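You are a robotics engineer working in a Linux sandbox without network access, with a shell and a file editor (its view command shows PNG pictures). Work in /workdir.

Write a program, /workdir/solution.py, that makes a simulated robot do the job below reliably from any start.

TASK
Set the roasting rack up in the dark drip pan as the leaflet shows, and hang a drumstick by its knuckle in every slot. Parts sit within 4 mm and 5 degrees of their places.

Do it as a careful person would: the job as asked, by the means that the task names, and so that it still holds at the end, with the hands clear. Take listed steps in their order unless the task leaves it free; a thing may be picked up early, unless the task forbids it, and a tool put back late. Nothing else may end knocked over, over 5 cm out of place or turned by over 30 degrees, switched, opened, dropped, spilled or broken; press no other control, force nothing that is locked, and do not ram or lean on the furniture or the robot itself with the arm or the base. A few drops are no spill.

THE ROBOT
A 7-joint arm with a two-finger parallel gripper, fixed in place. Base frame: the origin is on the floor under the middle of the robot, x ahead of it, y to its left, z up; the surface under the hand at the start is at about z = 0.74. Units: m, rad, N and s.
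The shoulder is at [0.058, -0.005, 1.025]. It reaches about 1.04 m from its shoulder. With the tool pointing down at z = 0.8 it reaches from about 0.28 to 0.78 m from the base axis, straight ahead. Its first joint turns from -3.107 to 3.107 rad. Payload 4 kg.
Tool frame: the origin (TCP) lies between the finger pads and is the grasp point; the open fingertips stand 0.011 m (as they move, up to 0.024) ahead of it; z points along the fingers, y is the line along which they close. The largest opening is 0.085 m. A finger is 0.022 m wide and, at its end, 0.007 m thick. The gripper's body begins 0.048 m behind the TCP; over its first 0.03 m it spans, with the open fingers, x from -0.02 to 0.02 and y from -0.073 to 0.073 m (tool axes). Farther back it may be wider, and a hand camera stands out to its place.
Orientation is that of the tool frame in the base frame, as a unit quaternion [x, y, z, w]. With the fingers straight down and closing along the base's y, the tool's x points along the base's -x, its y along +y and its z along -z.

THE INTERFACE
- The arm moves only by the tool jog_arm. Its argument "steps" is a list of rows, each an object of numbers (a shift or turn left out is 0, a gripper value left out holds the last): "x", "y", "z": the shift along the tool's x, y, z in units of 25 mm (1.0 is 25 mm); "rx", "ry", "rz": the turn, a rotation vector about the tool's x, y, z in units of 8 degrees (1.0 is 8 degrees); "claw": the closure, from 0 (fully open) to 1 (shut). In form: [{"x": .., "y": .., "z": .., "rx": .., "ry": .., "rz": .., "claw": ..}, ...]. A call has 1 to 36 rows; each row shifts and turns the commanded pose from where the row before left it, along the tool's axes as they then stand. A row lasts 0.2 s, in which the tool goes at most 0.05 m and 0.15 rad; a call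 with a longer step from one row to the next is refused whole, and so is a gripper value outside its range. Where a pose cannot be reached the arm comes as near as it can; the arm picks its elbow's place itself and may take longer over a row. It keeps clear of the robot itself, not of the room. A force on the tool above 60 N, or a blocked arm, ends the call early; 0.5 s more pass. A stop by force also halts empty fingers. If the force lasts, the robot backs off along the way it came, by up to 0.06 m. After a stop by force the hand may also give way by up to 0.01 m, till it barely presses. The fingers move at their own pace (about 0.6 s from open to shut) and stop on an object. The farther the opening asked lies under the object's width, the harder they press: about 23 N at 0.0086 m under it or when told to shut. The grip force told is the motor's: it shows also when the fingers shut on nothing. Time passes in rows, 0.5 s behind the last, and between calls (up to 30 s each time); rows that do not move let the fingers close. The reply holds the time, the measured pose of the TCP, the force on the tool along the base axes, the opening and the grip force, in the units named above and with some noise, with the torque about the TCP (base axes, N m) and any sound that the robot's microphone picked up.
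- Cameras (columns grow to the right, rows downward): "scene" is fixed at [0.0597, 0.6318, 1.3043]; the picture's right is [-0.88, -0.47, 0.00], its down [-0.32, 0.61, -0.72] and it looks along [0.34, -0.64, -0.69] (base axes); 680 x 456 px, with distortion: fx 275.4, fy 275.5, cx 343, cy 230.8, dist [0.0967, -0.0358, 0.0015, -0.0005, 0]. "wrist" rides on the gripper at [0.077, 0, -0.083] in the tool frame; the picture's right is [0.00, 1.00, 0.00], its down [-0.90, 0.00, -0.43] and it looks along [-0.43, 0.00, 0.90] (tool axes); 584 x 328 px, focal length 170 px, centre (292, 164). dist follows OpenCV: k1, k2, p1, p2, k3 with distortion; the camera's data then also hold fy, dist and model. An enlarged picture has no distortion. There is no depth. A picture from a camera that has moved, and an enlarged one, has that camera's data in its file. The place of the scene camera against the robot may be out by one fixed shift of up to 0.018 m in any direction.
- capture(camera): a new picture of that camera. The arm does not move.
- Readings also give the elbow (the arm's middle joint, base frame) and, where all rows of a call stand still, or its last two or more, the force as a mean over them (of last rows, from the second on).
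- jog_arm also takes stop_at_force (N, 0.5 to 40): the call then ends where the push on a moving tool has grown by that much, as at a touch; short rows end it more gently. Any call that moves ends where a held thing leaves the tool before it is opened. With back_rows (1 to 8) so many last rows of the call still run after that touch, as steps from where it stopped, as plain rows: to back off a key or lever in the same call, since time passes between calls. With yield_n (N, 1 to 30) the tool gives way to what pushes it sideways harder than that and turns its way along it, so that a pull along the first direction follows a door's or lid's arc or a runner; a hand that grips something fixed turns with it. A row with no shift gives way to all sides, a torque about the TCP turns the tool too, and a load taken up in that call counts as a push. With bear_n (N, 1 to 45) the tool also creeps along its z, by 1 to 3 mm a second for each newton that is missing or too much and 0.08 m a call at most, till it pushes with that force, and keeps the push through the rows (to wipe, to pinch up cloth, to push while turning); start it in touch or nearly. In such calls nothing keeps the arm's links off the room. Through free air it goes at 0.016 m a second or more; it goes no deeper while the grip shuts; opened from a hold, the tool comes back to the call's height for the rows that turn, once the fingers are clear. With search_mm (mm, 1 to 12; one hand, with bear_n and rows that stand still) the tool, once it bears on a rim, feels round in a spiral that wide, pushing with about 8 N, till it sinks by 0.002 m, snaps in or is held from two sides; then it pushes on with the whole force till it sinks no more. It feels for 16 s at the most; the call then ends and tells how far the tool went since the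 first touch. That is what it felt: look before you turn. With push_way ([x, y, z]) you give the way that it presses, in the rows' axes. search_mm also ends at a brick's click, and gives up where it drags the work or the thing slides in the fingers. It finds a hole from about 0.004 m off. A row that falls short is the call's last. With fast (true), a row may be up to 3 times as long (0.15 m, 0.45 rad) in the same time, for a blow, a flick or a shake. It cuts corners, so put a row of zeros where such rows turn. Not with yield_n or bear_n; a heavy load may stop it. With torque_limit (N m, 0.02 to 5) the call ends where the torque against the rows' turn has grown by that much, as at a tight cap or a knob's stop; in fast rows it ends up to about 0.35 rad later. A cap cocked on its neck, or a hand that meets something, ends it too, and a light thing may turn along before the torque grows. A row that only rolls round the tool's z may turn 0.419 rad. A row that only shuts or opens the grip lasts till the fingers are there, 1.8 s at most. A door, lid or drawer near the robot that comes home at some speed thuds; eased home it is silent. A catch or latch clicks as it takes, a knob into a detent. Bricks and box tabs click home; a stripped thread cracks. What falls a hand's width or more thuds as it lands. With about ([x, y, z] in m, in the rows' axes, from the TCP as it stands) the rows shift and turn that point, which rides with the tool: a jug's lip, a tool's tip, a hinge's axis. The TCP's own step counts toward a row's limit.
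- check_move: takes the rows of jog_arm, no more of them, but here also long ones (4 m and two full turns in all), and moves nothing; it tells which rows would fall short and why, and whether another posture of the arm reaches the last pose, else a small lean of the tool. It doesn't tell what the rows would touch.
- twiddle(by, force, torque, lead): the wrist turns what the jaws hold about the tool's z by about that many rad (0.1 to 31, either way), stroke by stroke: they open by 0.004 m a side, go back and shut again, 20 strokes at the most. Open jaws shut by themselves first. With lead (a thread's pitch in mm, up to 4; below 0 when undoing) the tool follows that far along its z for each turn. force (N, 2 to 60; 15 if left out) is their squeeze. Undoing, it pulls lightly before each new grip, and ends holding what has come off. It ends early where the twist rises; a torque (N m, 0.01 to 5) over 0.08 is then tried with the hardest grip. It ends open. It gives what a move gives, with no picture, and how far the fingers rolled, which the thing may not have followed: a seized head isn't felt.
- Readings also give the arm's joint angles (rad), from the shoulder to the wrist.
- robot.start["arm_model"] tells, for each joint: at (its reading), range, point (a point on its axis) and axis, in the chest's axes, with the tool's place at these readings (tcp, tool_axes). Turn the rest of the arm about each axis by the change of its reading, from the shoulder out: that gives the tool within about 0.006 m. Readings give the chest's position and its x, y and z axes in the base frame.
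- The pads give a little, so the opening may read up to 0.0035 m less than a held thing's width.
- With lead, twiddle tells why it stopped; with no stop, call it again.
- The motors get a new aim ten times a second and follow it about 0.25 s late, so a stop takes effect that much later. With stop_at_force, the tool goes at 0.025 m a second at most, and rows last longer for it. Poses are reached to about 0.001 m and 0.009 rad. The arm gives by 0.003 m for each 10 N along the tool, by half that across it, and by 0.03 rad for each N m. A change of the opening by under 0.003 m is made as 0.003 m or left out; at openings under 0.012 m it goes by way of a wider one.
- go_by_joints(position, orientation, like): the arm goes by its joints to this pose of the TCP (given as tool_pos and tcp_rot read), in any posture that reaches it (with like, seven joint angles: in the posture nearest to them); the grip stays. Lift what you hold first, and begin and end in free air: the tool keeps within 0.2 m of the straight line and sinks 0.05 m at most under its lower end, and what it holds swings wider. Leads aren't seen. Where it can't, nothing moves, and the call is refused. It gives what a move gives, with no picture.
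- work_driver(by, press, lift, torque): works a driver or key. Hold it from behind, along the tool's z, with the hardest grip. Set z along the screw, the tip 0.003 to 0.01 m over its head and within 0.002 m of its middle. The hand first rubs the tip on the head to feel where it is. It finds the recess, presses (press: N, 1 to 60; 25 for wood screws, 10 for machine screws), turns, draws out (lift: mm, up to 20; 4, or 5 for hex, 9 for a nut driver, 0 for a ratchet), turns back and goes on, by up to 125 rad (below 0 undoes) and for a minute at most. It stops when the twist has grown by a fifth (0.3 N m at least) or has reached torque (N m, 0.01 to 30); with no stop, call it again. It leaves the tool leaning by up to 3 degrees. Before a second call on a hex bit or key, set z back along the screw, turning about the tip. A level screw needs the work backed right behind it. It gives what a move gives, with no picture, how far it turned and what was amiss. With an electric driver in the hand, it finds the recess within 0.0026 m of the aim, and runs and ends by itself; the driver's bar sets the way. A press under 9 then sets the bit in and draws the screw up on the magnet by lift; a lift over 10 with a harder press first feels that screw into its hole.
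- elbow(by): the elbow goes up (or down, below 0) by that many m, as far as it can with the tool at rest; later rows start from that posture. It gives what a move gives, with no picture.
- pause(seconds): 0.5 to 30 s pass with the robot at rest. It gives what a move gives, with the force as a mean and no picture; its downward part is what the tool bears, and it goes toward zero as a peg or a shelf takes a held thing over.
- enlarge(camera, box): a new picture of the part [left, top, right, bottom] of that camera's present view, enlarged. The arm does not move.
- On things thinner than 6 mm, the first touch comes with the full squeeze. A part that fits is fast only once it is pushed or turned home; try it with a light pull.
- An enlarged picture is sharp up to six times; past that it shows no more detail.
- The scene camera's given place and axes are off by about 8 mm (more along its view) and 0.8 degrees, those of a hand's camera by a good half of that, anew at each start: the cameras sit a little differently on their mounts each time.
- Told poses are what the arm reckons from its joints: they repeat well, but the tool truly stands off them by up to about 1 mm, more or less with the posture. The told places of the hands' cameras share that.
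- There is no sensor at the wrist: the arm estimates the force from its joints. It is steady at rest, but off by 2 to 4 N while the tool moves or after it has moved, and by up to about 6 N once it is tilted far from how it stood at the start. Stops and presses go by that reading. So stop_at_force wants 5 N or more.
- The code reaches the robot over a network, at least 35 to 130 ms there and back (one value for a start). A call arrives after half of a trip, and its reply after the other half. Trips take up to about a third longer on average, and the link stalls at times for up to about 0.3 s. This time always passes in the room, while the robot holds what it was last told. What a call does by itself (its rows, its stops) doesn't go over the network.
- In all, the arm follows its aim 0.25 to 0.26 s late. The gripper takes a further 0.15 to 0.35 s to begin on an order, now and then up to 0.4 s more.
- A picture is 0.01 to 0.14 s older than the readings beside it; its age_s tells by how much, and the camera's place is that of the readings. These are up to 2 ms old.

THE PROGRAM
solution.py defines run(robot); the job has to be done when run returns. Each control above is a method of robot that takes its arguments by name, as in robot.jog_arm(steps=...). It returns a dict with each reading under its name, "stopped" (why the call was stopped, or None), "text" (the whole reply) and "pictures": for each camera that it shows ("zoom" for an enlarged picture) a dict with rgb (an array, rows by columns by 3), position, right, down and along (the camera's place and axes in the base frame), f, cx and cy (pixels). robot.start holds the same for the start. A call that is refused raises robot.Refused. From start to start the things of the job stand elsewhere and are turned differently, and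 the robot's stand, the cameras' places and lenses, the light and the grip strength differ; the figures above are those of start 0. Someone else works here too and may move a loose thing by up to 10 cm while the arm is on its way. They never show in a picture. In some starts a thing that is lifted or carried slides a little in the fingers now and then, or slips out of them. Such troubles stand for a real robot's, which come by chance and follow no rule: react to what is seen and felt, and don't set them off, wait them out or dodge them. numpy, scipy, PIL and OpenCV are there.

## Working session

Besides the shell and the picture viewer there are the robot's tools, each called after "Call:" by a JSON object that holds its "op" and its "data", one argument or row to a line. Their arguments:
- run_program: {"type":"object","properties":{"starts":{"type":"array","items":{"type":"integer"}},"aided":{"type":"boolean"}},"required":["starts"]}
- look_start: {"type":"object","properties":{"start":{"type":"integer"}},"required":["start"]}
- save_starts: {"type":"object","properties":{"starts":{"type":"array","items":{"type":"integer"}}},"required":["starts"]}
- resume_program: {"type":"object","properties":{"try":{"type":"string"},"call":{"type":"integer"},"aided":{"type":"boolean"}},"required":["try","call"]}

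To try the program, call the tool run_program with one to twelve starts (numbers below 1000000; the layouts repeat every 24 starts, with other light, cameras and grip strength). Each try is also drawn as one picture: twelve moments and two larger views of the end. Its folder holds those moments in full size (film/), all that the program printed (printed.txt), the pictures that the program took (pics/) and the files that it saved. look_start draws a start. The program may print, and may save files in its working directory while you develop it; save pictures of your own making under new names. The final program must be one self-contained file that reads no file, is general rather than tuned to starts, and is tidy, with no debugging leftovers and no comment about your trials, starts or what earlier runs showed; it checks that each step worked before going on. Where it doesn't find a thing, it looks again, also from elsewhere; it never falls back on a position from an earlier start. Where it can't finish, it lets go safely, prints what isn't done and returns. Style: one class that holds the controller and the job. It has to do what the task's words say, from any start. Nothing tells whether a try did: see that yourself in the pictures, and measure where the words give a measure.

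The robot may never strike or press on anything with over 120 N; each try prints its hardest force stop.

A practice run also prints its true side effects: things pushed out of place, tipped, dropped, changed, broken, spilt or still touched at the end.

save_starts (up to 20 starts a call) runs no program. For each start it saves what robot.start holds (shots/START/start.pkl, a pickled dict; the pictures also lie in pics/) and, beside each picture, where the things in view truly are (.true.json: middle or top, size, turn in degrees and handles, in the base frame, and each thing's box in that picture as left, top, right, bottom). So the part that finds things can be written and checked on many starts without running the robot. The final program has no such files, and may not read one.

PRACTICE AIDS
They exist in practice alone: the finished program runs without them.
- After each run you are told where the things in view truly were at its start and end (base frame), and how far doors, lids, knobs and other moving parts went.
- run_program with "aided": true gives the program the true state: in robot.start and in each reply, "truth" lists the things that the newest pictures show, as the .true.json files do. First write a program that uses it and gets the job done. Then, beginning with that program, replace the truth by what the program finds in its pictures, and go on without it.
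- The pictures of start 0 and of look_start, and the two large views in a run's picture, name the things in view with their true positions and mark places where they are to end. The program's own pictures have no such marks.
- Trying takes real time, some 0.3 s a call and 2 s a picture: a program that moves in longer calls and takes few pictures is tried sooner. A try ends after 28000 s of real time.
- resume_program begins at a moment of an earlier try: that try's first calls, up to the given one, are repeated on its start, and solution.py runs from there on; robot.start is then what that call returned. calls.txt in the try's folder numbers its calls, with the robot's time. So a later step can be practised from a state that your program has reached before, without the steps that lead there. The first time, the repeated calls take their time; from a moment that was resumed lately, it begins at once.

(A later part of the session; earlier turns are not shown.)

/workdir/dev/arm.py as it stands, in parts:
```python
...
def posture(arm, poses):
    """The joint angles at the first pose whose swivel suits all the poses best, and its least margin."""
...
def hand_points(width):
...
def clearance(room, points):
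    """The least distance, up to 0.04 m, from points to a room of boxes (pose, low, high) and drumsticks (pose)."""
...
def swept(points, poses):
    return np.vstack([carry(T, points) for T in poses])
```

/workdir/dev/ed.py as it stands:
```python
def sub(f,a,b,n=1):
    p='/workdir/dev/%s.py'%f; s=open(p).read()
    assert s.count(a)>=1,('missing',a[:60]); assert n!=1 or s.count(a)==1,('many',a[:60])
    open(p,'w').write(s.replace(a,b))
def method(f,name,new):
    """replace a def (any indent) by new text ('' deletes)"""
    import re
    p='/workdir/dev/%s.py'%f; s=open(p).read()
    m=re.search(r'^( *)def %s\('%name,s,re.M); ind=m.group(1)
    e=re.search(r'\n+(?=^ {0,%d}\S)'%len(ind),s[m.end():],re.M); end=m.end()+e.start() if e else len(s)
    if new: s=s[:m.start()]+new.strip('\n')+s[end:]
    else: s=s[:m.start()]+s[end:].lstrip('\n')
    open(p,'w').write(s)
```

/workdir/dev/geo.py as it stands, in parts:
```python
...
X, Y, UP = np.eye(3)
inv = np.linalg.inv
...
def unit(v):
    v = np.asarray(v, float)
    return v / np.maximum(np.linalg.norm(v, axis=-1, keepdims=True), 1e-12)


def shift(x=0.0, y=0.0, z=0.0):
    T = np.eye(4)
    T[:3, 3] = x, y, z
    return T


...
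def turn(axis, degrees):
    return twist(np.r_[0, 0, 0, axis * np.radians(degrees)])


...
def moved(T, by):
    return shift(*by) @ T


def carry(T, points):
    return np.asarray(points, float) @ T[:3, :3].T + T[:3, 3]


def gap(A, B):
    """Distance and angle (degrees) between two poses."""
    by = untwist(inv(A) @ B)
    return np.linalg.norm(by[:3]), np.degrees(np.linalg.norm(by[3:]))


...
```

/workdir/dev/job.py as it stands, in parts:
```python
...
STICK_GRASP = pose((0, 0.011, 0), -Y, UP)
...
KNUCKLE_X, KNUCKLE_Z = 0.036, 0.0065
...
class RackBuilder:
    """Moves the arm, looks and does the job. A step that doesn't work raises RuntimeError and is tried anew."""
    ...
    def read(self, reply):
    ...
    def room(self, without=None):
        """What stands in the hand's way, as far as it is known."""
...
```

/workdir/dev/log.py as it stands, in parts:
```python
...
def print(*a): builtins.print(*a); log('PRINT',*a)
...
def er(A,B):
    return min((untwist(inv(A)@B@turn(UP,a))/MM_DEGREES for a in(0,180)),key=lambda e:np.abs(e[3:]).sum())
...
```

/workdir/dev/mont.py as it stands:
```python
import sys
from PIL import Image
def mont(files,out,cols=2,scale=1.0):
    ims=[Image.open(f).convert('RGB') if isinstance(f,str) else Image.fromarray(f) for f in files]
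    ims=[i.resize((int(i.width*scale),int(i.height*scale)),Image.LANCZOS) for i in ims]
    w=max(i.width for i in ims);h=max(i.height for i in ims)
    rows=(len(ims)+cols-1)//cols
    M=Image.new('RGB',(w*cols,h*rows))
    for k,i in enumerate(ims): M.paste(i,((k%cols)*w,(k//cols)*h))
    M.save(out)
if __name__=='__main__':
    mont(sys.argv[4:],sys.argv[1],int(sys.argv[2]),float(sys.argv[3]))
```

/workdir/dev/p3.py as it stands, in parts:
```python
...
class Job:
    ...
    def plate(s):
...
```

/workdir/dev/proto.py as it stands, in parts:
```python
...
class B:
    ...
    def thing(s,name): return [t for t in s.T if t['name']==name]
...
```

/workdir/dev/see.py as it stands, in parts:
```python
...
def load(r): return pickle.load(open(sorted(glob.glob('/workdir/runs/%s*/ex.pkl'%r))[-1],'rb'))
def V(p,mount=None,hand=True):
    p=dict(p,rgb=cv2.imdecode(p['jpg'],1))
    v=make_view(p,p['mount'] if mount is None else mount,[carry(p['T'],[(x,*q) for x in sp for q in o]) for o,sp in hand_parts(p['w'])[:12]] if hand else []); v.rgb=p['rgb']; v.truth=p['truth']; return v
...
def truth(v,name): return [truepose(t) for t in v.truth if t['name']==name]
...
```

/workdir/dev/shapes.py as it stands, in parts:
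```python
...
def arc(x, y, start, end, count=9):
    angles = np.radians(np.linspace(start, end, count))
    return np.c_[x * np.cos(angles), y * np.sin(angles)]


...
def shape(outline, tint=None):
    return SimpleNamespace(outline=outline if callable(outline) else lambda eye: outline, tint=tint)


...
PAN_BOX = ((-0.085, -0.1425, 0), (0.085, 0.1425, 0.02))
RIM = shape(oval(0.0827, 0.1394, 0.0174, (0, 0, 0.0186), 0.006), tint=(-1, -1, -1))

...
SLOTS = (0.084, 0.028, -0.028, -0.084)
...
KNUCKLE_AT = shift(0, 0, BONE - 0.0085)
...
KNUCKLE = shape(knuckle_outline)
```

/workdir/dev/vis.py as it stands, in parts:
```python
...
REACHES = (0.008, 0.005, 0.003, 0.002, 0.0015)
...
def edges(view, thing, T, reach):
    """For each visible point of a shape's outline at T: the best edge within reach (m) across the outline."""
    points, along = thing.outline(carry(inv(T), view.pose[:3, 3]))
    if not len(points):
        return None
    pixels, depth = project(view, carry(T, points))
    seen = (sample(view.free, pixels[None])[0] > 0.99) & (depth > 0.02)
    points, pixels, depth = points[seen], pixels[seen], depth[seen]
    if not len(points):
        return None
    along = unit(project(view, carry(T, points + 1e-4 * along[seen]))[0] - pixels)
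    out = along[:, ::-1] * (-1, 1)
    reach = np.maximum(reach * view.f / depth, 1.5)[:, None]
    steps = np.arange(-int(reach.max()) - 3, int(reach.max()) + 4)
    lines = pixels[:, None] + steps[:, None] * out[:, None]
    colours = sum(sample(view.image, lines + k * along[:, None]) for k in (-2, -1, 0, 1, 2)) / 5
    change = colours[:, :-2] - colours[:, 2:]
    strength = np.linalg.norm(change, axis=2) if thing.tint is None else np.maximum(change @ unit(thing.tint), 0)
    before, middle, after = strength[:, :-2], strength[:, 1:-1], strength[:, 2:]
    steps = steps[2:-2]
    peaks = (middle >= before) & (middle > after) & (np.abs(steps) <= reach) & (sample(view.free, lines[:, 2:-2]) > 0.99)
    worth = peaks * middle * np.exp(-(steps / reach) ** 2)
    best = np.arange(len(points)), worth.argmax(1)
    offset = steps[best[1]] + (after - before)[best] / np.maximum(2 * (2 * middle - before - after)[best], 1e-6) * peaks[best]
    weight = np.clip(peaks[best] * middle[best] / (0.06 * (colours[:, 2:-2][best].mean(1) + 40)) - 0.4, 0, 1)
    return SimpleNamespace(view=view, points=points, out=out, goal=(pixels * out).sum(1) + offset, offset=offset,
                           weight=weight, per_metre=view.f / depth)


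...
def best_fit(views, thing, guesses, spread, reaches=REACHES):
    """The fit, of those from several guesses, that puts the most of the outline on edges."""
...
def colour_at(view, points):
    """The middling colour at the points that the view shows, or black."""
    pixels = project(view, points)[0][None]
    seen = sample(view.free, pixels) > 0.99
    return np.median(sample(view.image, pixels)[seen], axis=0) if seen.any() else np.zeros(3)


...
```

View /workdir/m1.png

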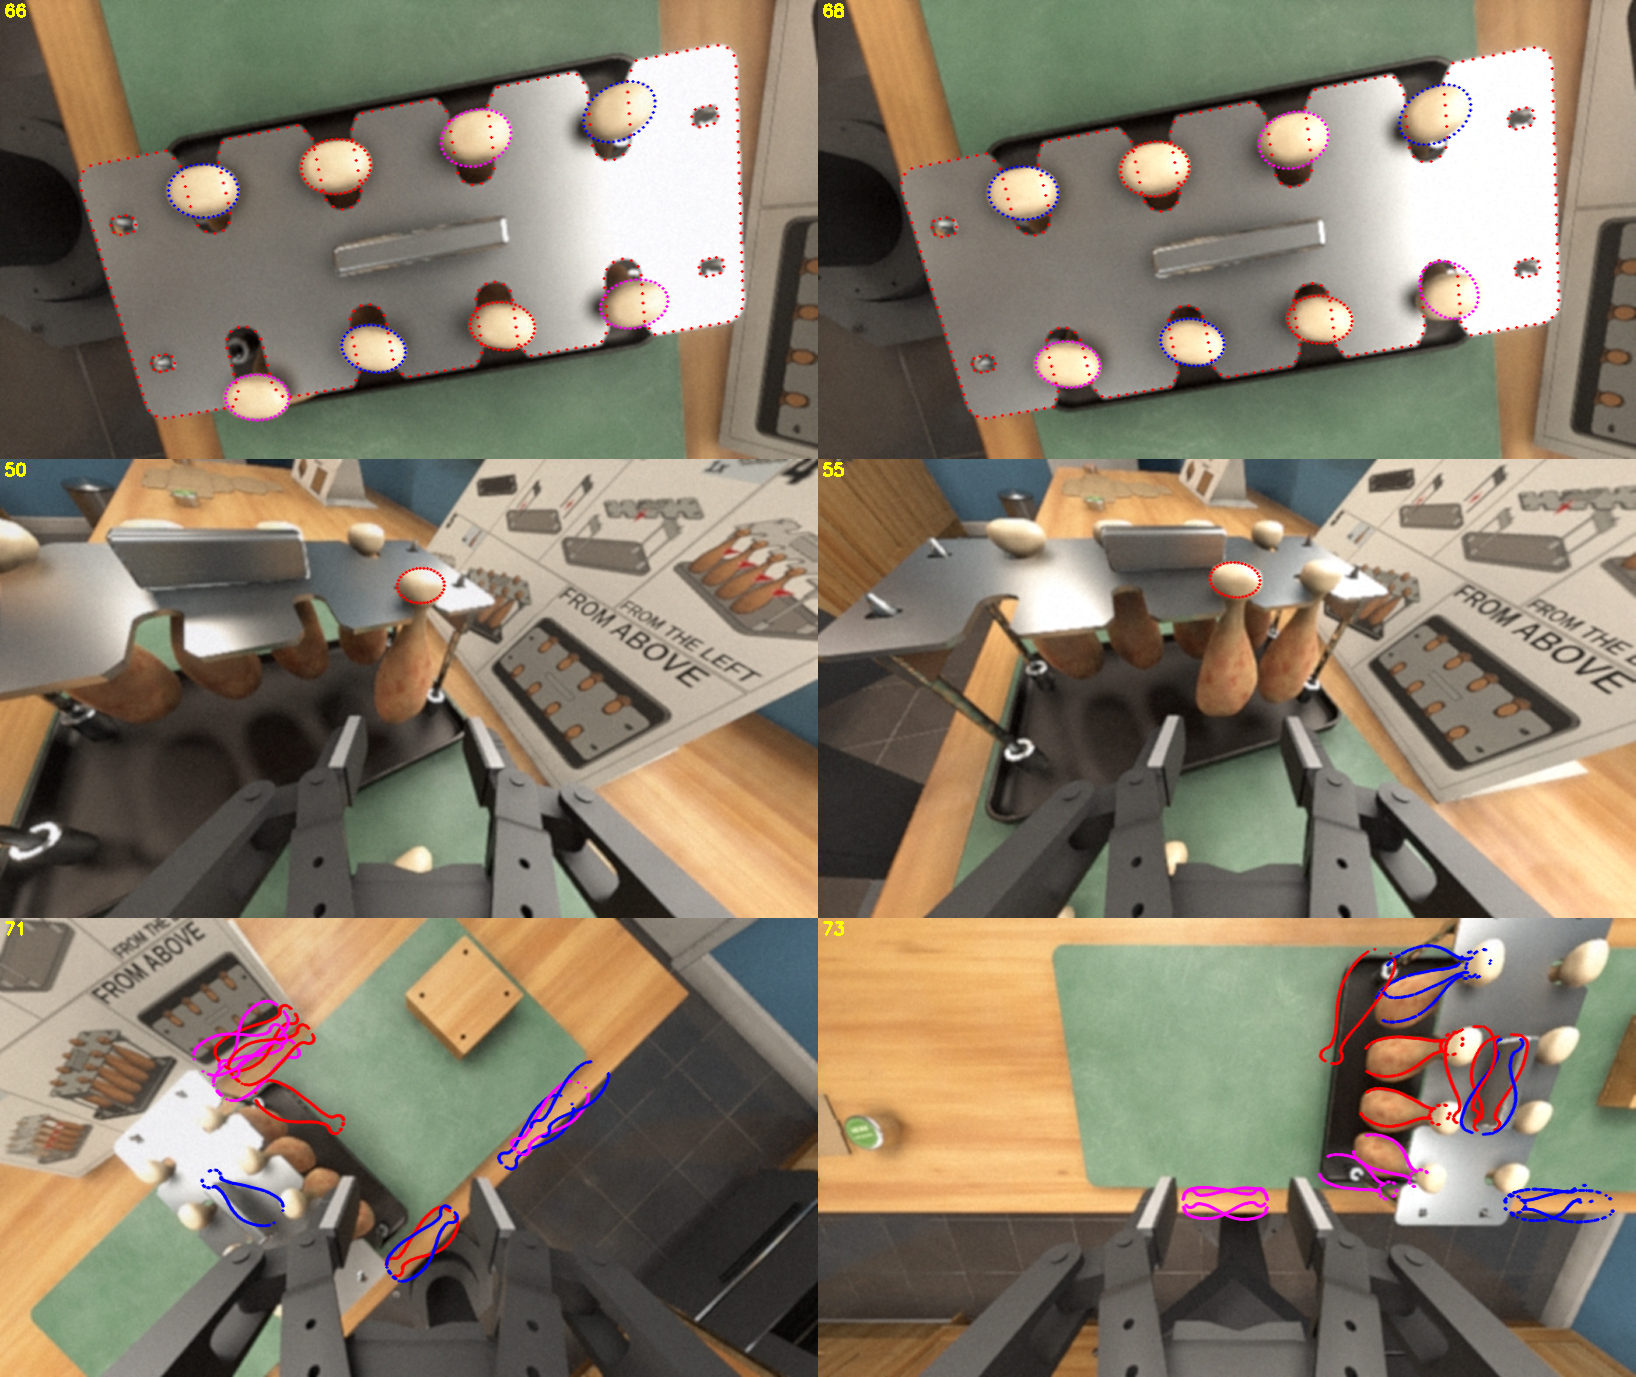

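```bash
cd /workdir; grep "plan tilt" runs/018_start7/log.txt | tr '\n' ';'; ls runs/002_start0/pics runs/003_start9/pics | head -60; cat runs/002_start0/calls.txt | head -40
```

```text
    plan tilt 16 roll -10 m 0.59;    plan tilt 16 roll -10 m 0.59;    plan tilt 16 roll 0 m 0.43;    plan tilt 16 roll 0 m 0.46;    plan tilt 16 roll 0 m 0.49;    plan tilt 16 roll 0 m 0.50;    plan tilt 20 roll 0 m 0.39;    plan tilt 20 roll -0 m 0.40;    plan tilt 16 roll -20 m 0.58;    plan tilt 16 roll -20 m 0.61;    plan tilt 16 roll -20 m 0.41;    plan tilt 16 roll -20 m 0.44;    plan tilt 16 roll -20 m 0.44;    plan tilt 16 roll -20 m 0.47;    plan tilt 25 roll -10 m 0.35;    plan tilt 25 roll -10 m 0.44;runs/002_start0/pics:
000_scene.json
000_scene.png
000_wrist.json
000_wrist.png
001_zoom.json
001_zoom.png
002_zoom.json
002_zoom.png
003_zoom.json
003_zoom.png
004_zoom.json
004_zoom.png
008_wrist.json
008_wrist.png
009_zoom.json
009_zoom.png
012_wrist.json
012_wrist.png
013_zoom.json
013_zoom.png

runs/003_start9/pics:
000_scene.json
000_scene.png
000_wrist.json
000_wrist.png
1 0.1 s enlarge
2 0.3 s enlarge
3 0.4 s enlarge
4 0.6 s enlarge
5 0.7 s check_move
6 5.6 s jog_arm
7 5.7 s capture
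8 5.9 s enlarge
9 11.6 s jog_arm
10 11.7 s capture
11 11.9 s enlarge
```

Call:
{"op": "look_start", "data": {
  "start": 7
}}

```text
clock: 0.0
tool_pos: [0.4745, 0.1937, 1.0284]
tcp_rot: [0.002, 1.0, 0.0, 0.0]
wrist_force: [0.0, 0.0, 0.0]
moment: [0.0, 0.0, 0.0]
gripper_width: 0.0853
gripper_force: 0.1
joint angles: [-0.019, 0.464, -0.716, 1.433, 0.305, 1.356, 2.431]
elbow: [0.244, -0.0109, 1.4029]
chest position: [0.0, -0.0, 1.0246]
chest axes: [[1.0, 0.0, 0.0], [0.0, 1.0, 0.0], [0.0, 0.0, 1.0]]
pictures: runs/019_start7/pics/000_scene.png, runs/019_start7/pics/000_wrist.png
```

```bash
cd /workdir; cat > /tmp/a.py <<E
import sys,cv2,glob
sys.path.insert(0,'dev')
from mont import mont
fs=['runs/002_start0/pics/009_zoom.png','runs/002_start0/pics/013_zoom.png','runs/019_start7/pics/000_wrist.png','runs/019_start7/pics/000_scene.png']
ims=[cv2.cvtColor(cv2.imread(f),cv2.COLOR_BGR2RGB) for f in fs]
ims=[cv2.resize(i,(900,int(900*i.shape[0]/i.shape[1])),interpolation=cv2.INTER_CUBIC) for i in ims]
mont(ims,'m1.png',2,1)
E
python /tmp/a.py; ls runs/003_start9/pics runs/004_start9/pics runs/005_start9/pics| tr '\n' ' '
```

```text
runs/003_start9/pics: 000_scene.json 000_scene.png 000_wrist.json 000_wrist.png  runs/004_start9/pics: 000_scene.json 000_scene.png 000_wrist.json 000_wrist.png 002_wrist.json 002_wrist.png 005_zoom.json 005_zoom.png 006_zoom.json 006_zoom.png 007_zoom.json 007_zoom.png 008_zoom.json 008_zoom.png 014_wrist.json 014_wrist.png 015_zoom.json 015_zoom.png 016_zoom.json 016_zoom.png  runs/005_start9/pics: 000_scene.json 000_scene.png 000_wrist.json 000_wrist.png 002_wrist.json 002_wrist.png 003_zoom.json 003_zoom.png 004_zoom.json 004_zoom.png 007_wrist.json 007_wrist.png 008_zoom.json 008_zoom.png 010_wrist.json 010_wrist.png 012_zoom.json 012_zoom.png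 014_wrist.json 014_wrist.png 015_zoom.json 015_zoom.png 
```

View /workdir/m1.png

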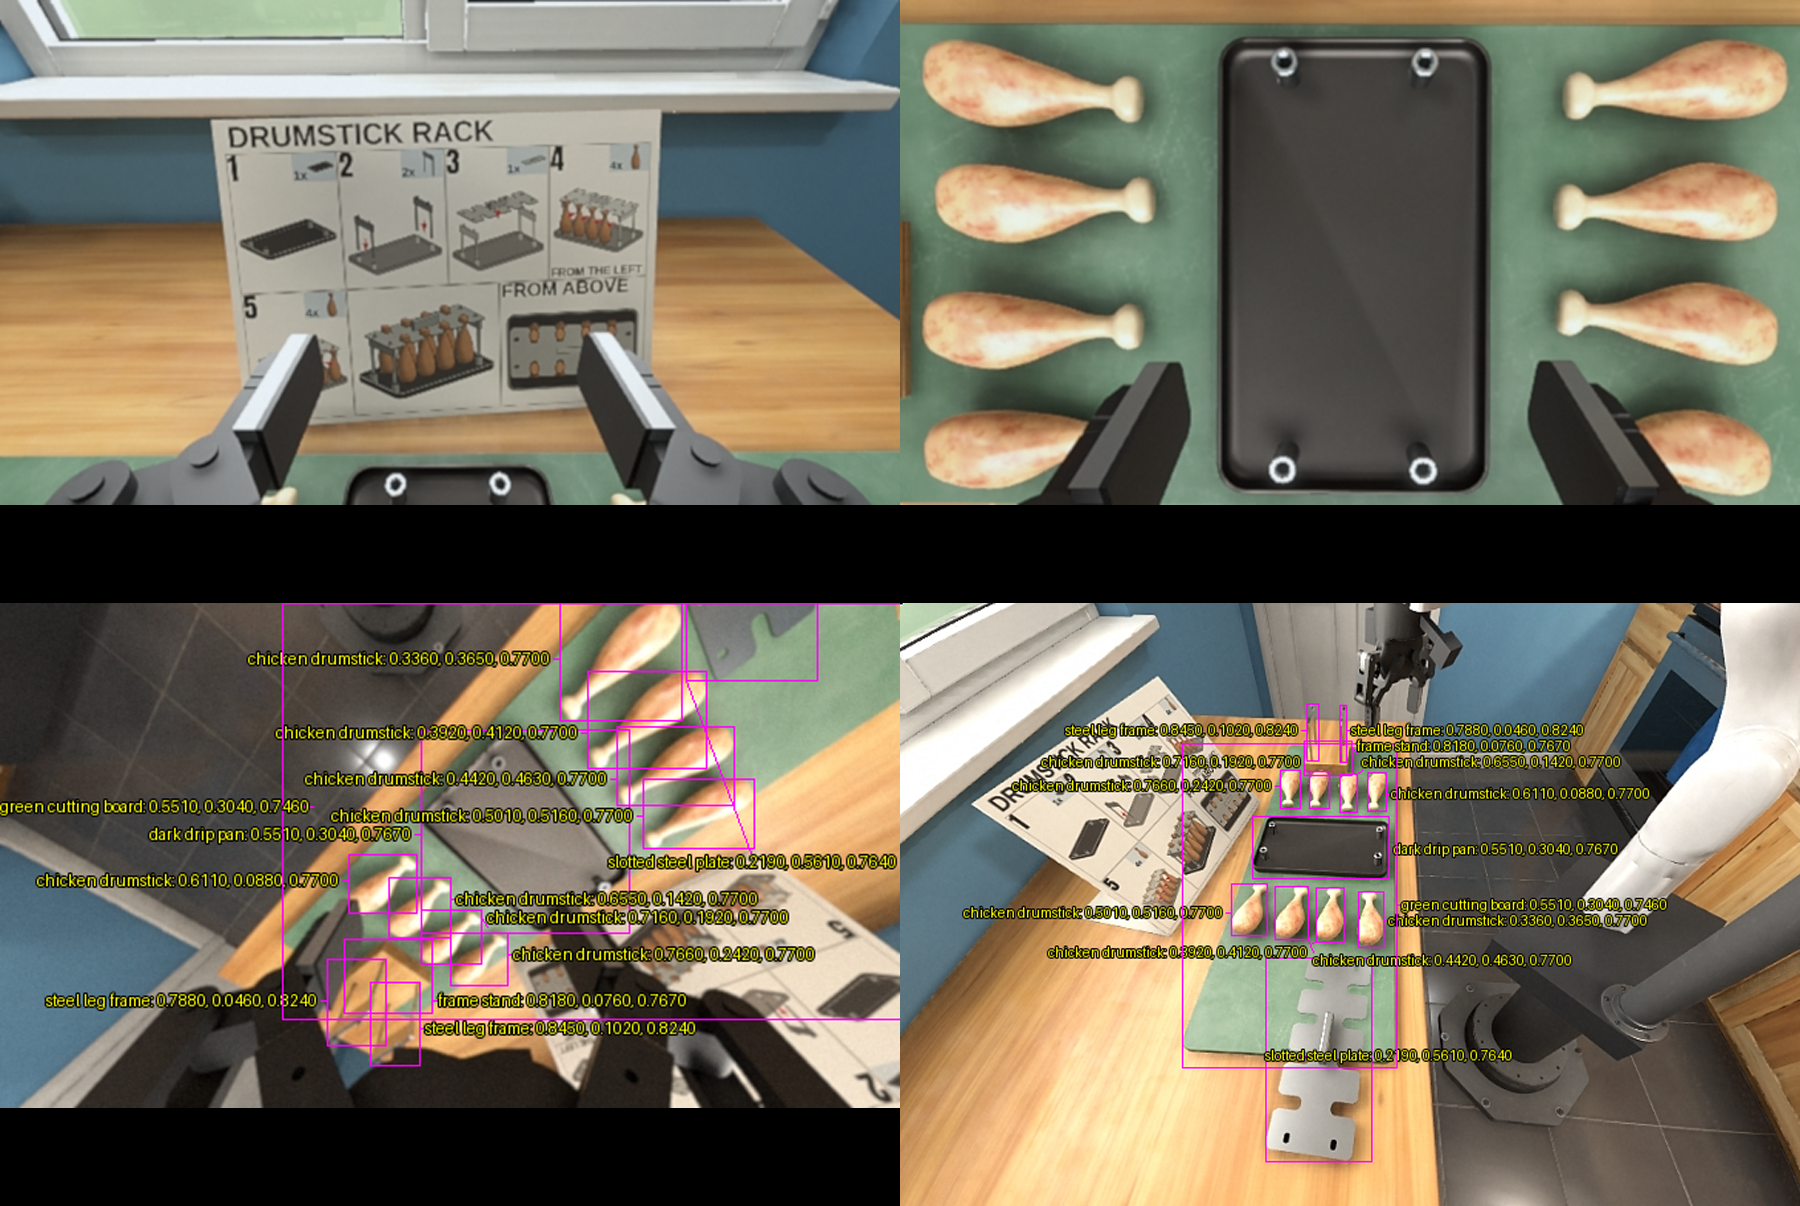

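```bash
cd /workdir; cat > /tmp/a.py <<E
import sys,cv2,glob
sys.path.insert(0,'dev')
from mont import mont
fs=['runs/004_start9/pics/%s_zoom.png'%k for k in ('005','006','007','008','015','016')]
ims=[cv2.cvtColor(cv2.imread(f),cv2.COLOR_BGR2RGB) for f in fs]
ims=[cv2.resize(i,(800,int(800*i.shape[0]/i.shape[1])),interpolation=cv2.INTER_CUBIC) for i in ims]
mont(ims,'m1.png',2,1)
E
python /tmp/a.py
```

```text
(no output)
```

View /workdir/m1.png

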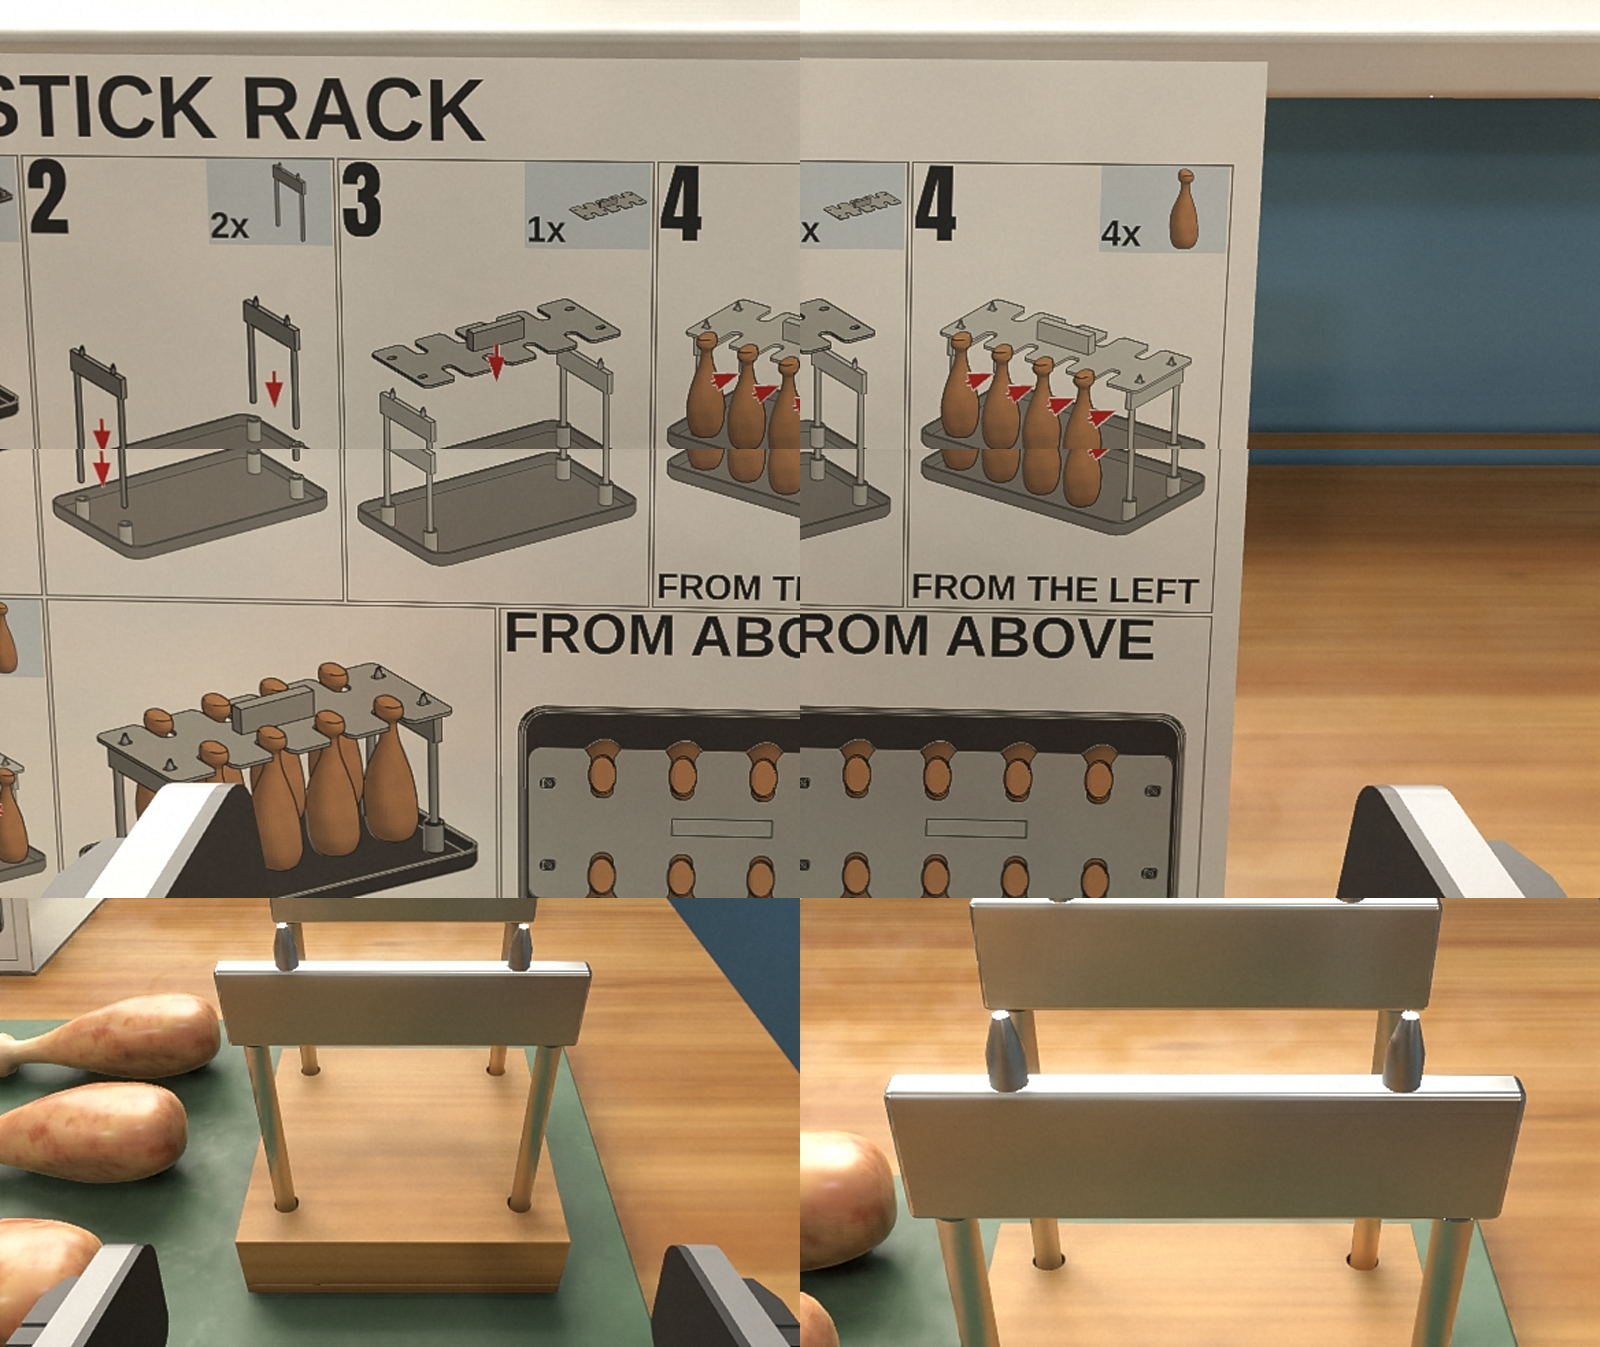

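```bash
cd /workdir
cat > /tmp/a.py <<E
__name__='x'; exec(open('/workdir/dev/see.py').read())
D=load('018')
for k,p in enumerate(D['pics'][:69]):
    if p['who']=='hang':
        v=V(p); P=truth(v,'slotted steel plate')[0]
        if P[:3,1]@(1,1,0)<0: P=P@turn(UP,180)
        S=min(truth(v,'chicken drumstick'),key=lambda T:gap(T,p['T'])[0])
        K=inv(P)@S@KNUCKLE_AT
        t=min([t for t in p['truth'] if t['name']=='chicken drumstick'],key=lambda t:np.linalg.norm(np.array(t['centre'])-p['T'][:3,3]))
        print(k,p['call'],'w%.0f'%(p['w']*1000),'knuckle',K[:3,3]*1000,'centre',1000*carry(inv(P),t['centre']),t['tilt'],t['yaw'],'tool',1000*carry(inv(P),p['T'][:3,3]))
print(t)
E
python /tmp/a.py; sed -n 280,293p runs/018_start7/calls.txt; wc -l runs/018_start7/calls.txt
```

```text
26 98 w43 knuckle [-95.82  86.32  23.18] centre [-111.08   83.63  -27.5 ] 17 54.0 tool [-125.33   81.55  -41.7 ]
27 101 w43 knuckle [-34.92  84.29  12.18] centre [-50.23  81.87 -38.5 ] 17 53.0 tool [-65.55  80.26 -52.8 ]
28 105 w51 knuckle [-36.86  85.64   6.5 ] centre [-36.86  85.64 -46.5 ] 0 54.0 tool [-121.62   71.85  -34.  ]
31 121 w43 knuckle [-96.38  27.31  22.69] centre [-110.09   27.07  -28.5 ] 15 45.0 tool [-124.11   27.82  -42.5 ]
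32 124 w43 knuckle [-33.8   28.41  12.18] centre [-49.29  28.14 -38.5 ] 17 45.0 tool [-64.08  28.51 -52.3 ]
33 128 w51 knuckle [-37.05  28.33   7.49] centre [-37.98  28.33 -45.5 ] 1 44.0 tool [-120.28   27.6   -36.4 ]
36 144 w43 knuckle [-95.41 -28.07  22.69] centre [-109.13  -28.07  -28.5 ] 15 44.0 tool [-124.12  -28.05  -42.7 ]
37 147 w43 knuckle [-33.5  -29.14  11.18] centre [-49.   -29.14 -39.5 ] 17 44.0 tool [-63.58 -28.55 -53.6 ]
38 151 w51 knuckle [-35.12 -29.67   7.47] centre [-36.96 -29.64 -45.5 ] 2 43.0 tool [-121.6   -30.62  -36.  ]
41 167 w43 knuckle [-94.09 -85.09  21.98] centre [-113.08  -85.43  -27.5 ] 21 45.0 tool [-129.77  -85.29  -41.1 ]
42 170 w43 knuckle [-34.7  -84.39  11.98] centre [-53.69 -84.39 -37.5 ] 21 44.0 tool [-70.45 -84.47 -51.  ]
43 174 w51 knuckle [-41.45 -84.17   7.49] centre [-42.38 -84.19 -45.5 ] 1 45.0 tool [-125.24  -85.35  -29.7 ]
48 216 w42 knuckle [94.27 87.73 23.45] centre [108.17  83.22 -27.5 ] 16 -154.0 tool [122.39  78.52 -42.4 ]
49 219 w42 knuckle [33.32 87.66 13.18] centre [ 48.06  82.88 -37.5 ] 17 -154.0 tool [ 63.    77.48 -52.7 ]
50 223 w52 knuckle [38.81 86.25  6.5 ] centre [ 38.81  86.25 -46.5 ] 0 -134.0 tool [110.27  47.96 -34.5 ]
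53 239 w43 knuckle [96.96 32.07 23.69] centre [109.85  27.38 -27.5 ] 15 -156.0 tool [124.76  23.68 -43.5 ]
54 242 w43 knuckle [34.46 33.03 12.18] centre [ 49.02  27.73 -38.5 ] 17 -156.0 tool [ 65.43  23.7  -54.1 ]
55 246 w51 knuckle [37.68 28.95  6.5 ] centre [ 37.68  28.95 -46.5 ] 0 -153.0 tool [117.99   2.41 -34.4 ]
58 262 w43 knuckle [ 98.48 -24.22  23.69] centre [111.53 -28.46 -27.5 ] 15 -154.0 tool [127.37 -32.5  -41.7 ]
59 265 w43 knuckle [ 36.05 -23.07  13.18] centre [ 50.7  -28.11 -37.5 ] 17 -155.0 tool [ 67.19 -32.63 -52.  ]
60 269 w51 knuckle [ 38.49 -26.61   7.49] centre [ 39.37 -26.89 -45.5 ] 1 -154.0 tool [119.04 -53.51 -33.8 ]
63 285 w43 knuckle [102.19 -82.23  27.98] centre [121.   -84.88 -21.5 ] 21 -144.0 tool [138.   -86.56 -35.6 ]
64 288 w43 knuckle [ 35.81 -80.91  12.14] centre [ 58.76 -84.55 -35.5 ] 26 -145.0 tool [ 77.33 -87.05 -47.9 ]
65 292 w51 knuckle [ 51.64 -81.84   6.5 ] centre [ 51.64 -81.84 -46.5 ] 0 -147.0 tool [126.99 -95.94 -19.4 ]
{'name': 'chicken drumstick', 'centre': [0.528, 0.209, 0.834], 'size': [0.046, 0.041, 0.123], 'yaw': -147.0, 'tilt': 0, 'foot_top_z': [0.773, 0.896]}
280 438.8 s capture
281 440.5 s jog_arm
282 442.3 s go_by_joints
283 444.1 s go_by_joints
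284 445.7 s jog_arm
285 445.8 s capture
286 447.0 s jog_arm
287 449.2 s jog_arm
288 449.2 s capture
289 450.1 s jog_arm
290 451.3 s jog_arm
291 452.7 s jog_arm
292 452.7 s capture
293 453.8 s jog_arm
565 runs/018_start7/calls.txt
```

```bash
cd /workdir; cat > dev/off.py <<'E'
# offline: exec this; S(run, call) gives a RackBuilder with that saved state
__name__='x'; exec(open('/workdir/dev/see.py').read()); exec(open('/workdir/dev/job.py').read())
def S(D,call):
    s=RackBuilder.__new__(RackBuilder); s.__dict__.update(pickle.loads(D['states'][call])); s.held=None; s.tool=np.eye(4); s.width=.05; return s
E
cat > /tmp/a.py <<'E'
exec(open('/workdir/dev/off.py').read())
D=load('018'); print(list(D['states']))
for call,side in((151,-1),(269,1)):
  s=S(D,call); y=-.084; s.lying=[]; room=s.room(); hand=hand_points(.051); outward=side*s.plate[:3,0]
  slot=s.plate@shift(side*.034,y,KNUCKLE_Z)@turn(UP,-90*side)
  for tilt in(13,16,20,25):
    for roll in(-20,-10,0,10):
        st=slot@turn(X,tilt)@turn(UP,-side*roll)@inv(KNUCKLE_AT); down=st@STICK_GRASP@turn(Y,0); 
        down=st@turn(X,5)@STICK_GRASP
        P=swept(hand,[down,moved(down,.03*outward)])
        print(side,tilt,roll,'m%.2f'%posture(s.arm,[moved(down,.06*outward+.015*UP),down])[1],[round(1000*clearance(SimpleNamespace(boxes=[b],sticks=[]),P),1) for b in room.boxes[:3]+room.boxes[-5:]],round(1000*clearance(SimpleNamespace(boxes=[],sticks=room.sticks),P),1))
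E
python /tmp/a.py | sed 's/np.float64//g'
```

```text
[15, 37, 57, 83, 105, 128, 151, 174, 203, 223, 246, 269, 292, 339, 364, 389, 454, 511, 554, 556]
-1 13 -20 m0.32 [(38.4), (40.0), (29.1), (24.5), (2.9), (40.0), (35.9), (40.0)] -2.0
-1 13 -10 m0.37 [(40.0), (40.0), (30.3), (24.0), (0.1), (40.0), (36.8), (40.0)] -1.9
-1 13 0 m0.40 [(40.0), (40.0), (31.5), (23.4), (-0.9), (40.0), (38.9), (40.0)] 0.4
-1 13 10 m0.36 [(40.0), (40.0), (30.3), (21.5), (-1.6), (40.0), (36.8), (40.0)] 4.9
-1 16 -20 m0.35 [(40.0), (40.0), (29.3), (24.3), (5.8), (40.0), (35.0), (40.0)] -0.5
-1 16 -10 m0.41 [(40.0), (40.0), (30.7), (23.7), (0.3), (40.0), (36.0), (40.0)] -0.2
-1 16 0 m0.36 [(40.0), (40.0), (32.2), (23.2), (1.0), (40.0), (38.3), (40.0)] 2.7
-1 16 10 m0.39 [(40.0), (40.0), (30.7), (22.7), (-2.0), (40.0), (36.0), (40.0)] 6.9
-1 20 -20 m0.35 [(40.0), (40.0), (29.8), (24.0), (9.6), (40.0), (34.0), (40.0)] 1.2
-1 20 -10 m0.39 [(40.0), (40.0), (31.6), (23.6), (4.5), (40.0), (35.1), (40.0)] 2.4
-1 20 0 m0.39 [(40.0), (40.0), (33.5), (23.1), (1.4), (40.0), (37.7), (40.0)] 6.0
-1 20 10 m0.35 [(40.0), (40.0), (31.6), (22.5), (-0.9), (40.0), (35.1), (40.0)] 9.8
-1 25 -20 m0.37 [(40.0), (40.0), (31.1), (24.1), (14.4), (40.0), (32.7), (40.0)] 4.1
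-1 25 -10 m0.44 [(40.0), (40.0), (33.3), (23.7), (9.7), (40.0), (34.2), (40.0)] 6.1
-1 25 0 m0.44 [(40.0), (40.0), (35.6), (23.1), (4.7), (40.0), (37.1), (40.0)] 10.4
-1 25 10 m0.39 [(40.0), (40.0), (33.3), (22.6), (3.7), (40.0), (34.2), (40.0)] 13.6
1 13 -20 m-0.74 [(38.4), (40.0), (29.1), (25.4), (40.0), (5.5), (35.9), (40.0)] -3.0
1 13 -10 m-0.39 [(40.0), (40.0), (30.3), (24.9), (40.0), (1.1), (36.8), (40.0)] -3.0
1 13 0 m-0.13 [(40.0), (40.0), (31.5), (24.3), (40.0), (0.4), (38.9), (40.0)] -0.8
1 13 10 m0.23 [(40.0), (40.0), (30.3), (23.7), (40.0), (-2.6), (36.8), (40.0)] 3.7
1 16 -20 m-0.71 [(40.0), (40.0), (29.3), (25.2), (40.0), (8.5), (35.0), (40.0)] -1.6
1 16 -10 m-0.35 [(40.0), (40.0), (30.7), (24.7), (40.0), (3.1), (36.0), (40.0)] -1.3
1 16 0 m-0.08 [(40.0), (40.0), (32.2), (24.2), (40.0), (2.2), (38.3), (40.0)] 1.5
1 16 10 m0.27 [(40.0), (40.0), (30.7), (23.5), (40.0), (-2.8), (36.0), (40.0)] 5.7
1 20 -20 m-0.66 [(40.0), (40.0), (29.8), (25.2), (40.0), (12.3), (34.0), (40.0)] 0.2
1 20 -10 m-0.32 [(40.0), (40.0), (31.6), (24.7), (40.0), (7.2), (35.1), (40.0)] 1.2
1 20 0 m-0.02 [(40.0), (40.0), (33.5), (24.2), (40.0), (2.9), (37.7), (40.0)] 4.7
1 20 10 m0.30 [(40.0), (40.0), (31.6), (23.7), (40.0), (1.7), (35.1), (40.0)] 8.5
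1 25 -20 m-0.59 [(40.0), (40.0), (31.1), (25.4), (40.0), (17.1), (32.7), (40.0)] 3.0
1 25 -10 m-0.29 [(40.0), (40.0), (33.3), (25.0), (40.0), (12.4), (34.2), (40.0)] 4.9
1 25 0 m0.06 [(40.0), (40.0), (35.6), (24.6), (40.0), (7.5), (37.1), (40.0)] 9.1
1 25 10 m0.36 [(40.0), (40.0), (33.3), (24.0), (40.0), (5.0), (34.2), (40.0)] 12.3
```

```bash
cd /workdir; cat > dev/kn.py <<'E'
exec(open('/workdir/dev/off.py').read())
def test(run,tint,who=('inspect','views')):
    D=load(run); KNUCKLE.tint=tint; pos=[];neg=[]
    ks=sorted({k for k,n,T,s in D['fits'] if n=='KNUCKLE'})
    for k in ks:
        p=D['pics'][k]
        if (p['who']=='hang')!=(who=='hang'): continue
        v=V(p); P=[T for j,n,T,s in D['fits'] if j<=k and n=='PLATE'][-1]; TP=truth(v,'slotted steel plate')[0]
        if TP[:3,1]@P[:3,1]<0: TP=TP@turn(UP,180)
        tk=[inv(TP)@T@KNUCKLE_AT for T in truth(v,'chicken drumstick')]
        for side in(-1,1):
          for y in SLOTS:
            if who=='hang' and np.linalg.norm(carry(inv(P),p['T'][:3,3])[:2]-(side*.115,y))>.04: continue
            g=[P@shift(side*x,y,KNUCKLE_Z)@turn(UP,yaw) for x in np.arange(.028,.053,.004) for yaw in(0,45,90,135)]
            K,s=best_fit([v],KNUCKLE,g,(2,2,0,0,0,20),REACHES[2:])
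            t=[T for T in tk if abs(T[1,3]-y)<.01 and abs(side*T[0,3]-.04)<.02 and T[2,3]>0]
            col=colour_at(v,carry(K,np.c_[arc(0.006,0.004,0,315,8),np.full(8,0.005)]))
            if t: e=er(t[0],inv(P)@K); pos.append((s,e[0],e[1],e[5],*col))
            else: neg.append((s,*col))
    pos,neg=np.array(pos),np.array(neg)
    print(run,tint,'pos',len(pos),'min',np.sort(pos[:,0])[:4],'sd',pos[:,1:4].std(0),'max',np.abs(pos[:,1:4]).max(0),'col',pos[:,4:].min(0),np.median(pos[:,4:],0),'| neg',neg[np.argsort(-neg[:,0])[:2]].ravel() if len(neg) else '')
E
cat > /tmp/a.py <<'E'
exec(open('/workdir/dev/kn.py').read())
for t in (None,(1,0,-1),(1,.2,-1),(1,0,-.7),(1,.5,-.8)):
    test('018',t); test('018',t,'hang')
E
time python /tmp/a.py
```

```text
018 None pos 48 min [0.49 0.61 0.62 0.62] sd [0.33 0.78 8.47] max [ 1.14  1.61 58.02] col [217.99 196.05 155.53] [244.87 220.37 177.85] | neg [ 0.45 62.15 57.56 53.02  0.44 55.53 51.48 47.64]
018 None pos 8 min [0.58 0.61 0.64 0.65] sd [ 1.12  1.43 16.48] max [ 3.38  5.01 22.01] col [231.25 222.09 192.15] [242.42 237.56 206.71] | neg [  0.5  101.08  92.71  75.71   0.45 104.16 109.24 107.5 ]
018 (1, 0, -1) pos 48 min [0.46 0.5  0.51 0.52] sd [0.4  0.69 2.19] max [1.09 1.22 6.55] col [218.37 196.03 155.53] [245.06 220.56 178.19] | neg [ 0.01 53.   47.81 43.3   0.   42.63 37.62 33.16]
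018 (1, 0, -1) pos 8 min [0.34 0.35 0.38 0.39] sd [ 2.95  2.12 56.4 ] max [ 4.6   5.21 78.7 ] col [223.3  202.9  165.47] [241.42 230.43 194.69] | neg [  0.18  79.23  61.97  44.26   0.16  97.49 101.14  93.29]
018 (1, 0.2, -1) pos 48 min [0.39 0.39 0.43 0.44] sd [0.39 0.77 2.33] max [1.15 1.36 4.46] col [217.98 196.08 155.54] [245.01 220.52 178.18] | neg [ 0.13 51.77 46.57 42.79  0.08 49.99 44.58 40.04]
018 (1, 0.2, -1) pos 8 min [0.43 0.44 0.45 0.46] sd [ 1.25  1.32 15.34] max [ 2.08  3.9  34.76] col [231.14 220.91 190.58] [242.08 236.31 205.9 ] | neg [  0.19  99.69 103.62  94.46   0.15  63.09  45.44  31.91]
018 (1, 0, -0.7) pos 48 min [0.34 0.36 0.39 0.39] sd [0.58 0.9  9.02] max [ 2.79  3.16 43.5 ] col [217.87 196.15 155.59] [244.64 220.21 177.57] | neg [ 0.25 51.3  45.74 41.83  0.18 50.05 44.7  40.66]
018 (1, 0, -0.7) pos 8 min [0.4  0.51 0.55 0.56] sd [1.   1.35 6.74] max [ 1.49  5.03 20.03] col [231.08 221.27 190.88] [241.98 237.18 209.37] | neg [  0.21  98.22 105.19  93.62   0.15  62.6   44.89  31.71]
018 (1, 0.5, -0.8) pos 48 min [0.33 0.34 0.36 0.38] sd [ 0.96  1.18 14.35] max [ 2.87  3.21 48.68] col [206.09 180.06 140.43] [244.16 219.99 177.48] | neg [ 0.29 51.29 45.83 41.9   0.28 49.9  44.59 40.59]
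018 (1, 0.5, -0.8) pos 8 min [0.49 0.55 0.61 0.61] sd [ 1.72  1.94 18.23] max [ 3.25  6.11 42.32] col [231.27 221.65 191.93] [242.22 238.28 210.12] | neg [  0.26  98.76 105.96  97.72   0.17 131.58 121.58 105.9 ]
real	0m23.196s
user	0m22.849s
sys	0m0.495s
```

```bash
cd /workdir/dev; python - <<'E'
from ed import *
sub('vis','change @ unit(thing.tint)','change @ thing.tint')
sub('shapes','tint=(-1, -1, -1)','tint=(-0.58, -0.58, -0.58)')
E
cd ..; cat > /tmp/a.py <<'E'
exec(open('/workdir/dev/kn.py').read())
for t in ((1.5,0,-1.5),(2.5,0,-2.5),(2.5,.4,-2.5),(2,0,-1.7)):
    test('018',t); test('018',t,'hang')
E
time python /tmp/a.py
```

```text
018 (1.5, 0, -1.5) pos 48 min [0.58 0.64 0.64 0.65] sd [0.47 0.67 2.21] max [1.32 1.28 5.94] col [218.36 196.46 155.76] [245.36 221.03 178.32] | neg [ 0.1  52.77 47.51 42.95  0.08 76.54 70.37 64.7 ]
018 (1.5, 0, -1.5) pos 8 min [0.43 0.47 0.49 0.5 ] sd [ 2.96  2.27 53.01] max [ 4.59  5.17 77.39] col [224.51 205.51 168.79] [241.38 230.41 196.04] | neg [ 0.28 92.71 99.51 98.62  0.27 75.12 58.14 41.07]
018 (2.5, 0, -2.5) pos 48 min [0.64 0.65 0.68 0.68] sd [0.47 0.71 2.23] max [1.32 1.56 5.02] col [218.32 196.45 155.76] [245.18 221.05 178.16] | neg [ 0.21 74.54 68.19 62.63  0.2  52.58 47.51 43.02]
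018 (2.5, 0, -2.5) pos 8 min [0.51 0.51 0.52 0.54] sd [ 3.46  2.29 64.61] max [ 4.81  5.11 89.45] col [226.6  213.04 179.15] [241.25 230.51 196.27] | neg [  0.26 103.65 101.45 101.09   0.26  68.47  49.26  35.28]
018 (2.5, 0.4, -2.5) pos 48 min [0.61 0.62 0.65 0.68] sd [0.43 0.76 2.6 ] max [1.17 1.27 5.07] col [218.3  196.14 155.58] [245.2  220.89 178.15] | neg [ 0.31 51.58 46.31 41.82  0.3  49.88 44.95 40.55]
018 (2.5, 0.4, -2.5) pos 8 min [0.56 0.58 0.58 0.6 ] sd [ 1.83  1.41 22.12] max [ 4.42  3.98 69.13] col [231.5  220.22 189.07] [241.55 235.19 205.97] | neg [  0.29  74.86  57.83  41.59   0.24 100.01 107.38 109.91]
018 (2, 0, -1.7) pos 48 min [0.61 0.62 0.64 0.65] sd [0.43 0.75 2.67] max [1.18 1.27 5.49] col [218.28 196.14 155.58] [245.1  220.72 178.15] | neg [ 0.29 51.56 46.15 41.8   0.28 49.88 45.28 40.58]
018 (2, 0, -1.7) pos 8 min [0.54 0.56 0.6  0.61] sd [ 2.14  1.32 30.38] max [ 4.44  4.01 69.24] col [229.56 216.38 181.29] [241.57 236.25 208.02] | neg [  0.24  75.32  58.31  41.17   0.23  99.69 107.88 106.98]
real	0m19.928s
user	0m19.703s
sys	0m0.383s
```

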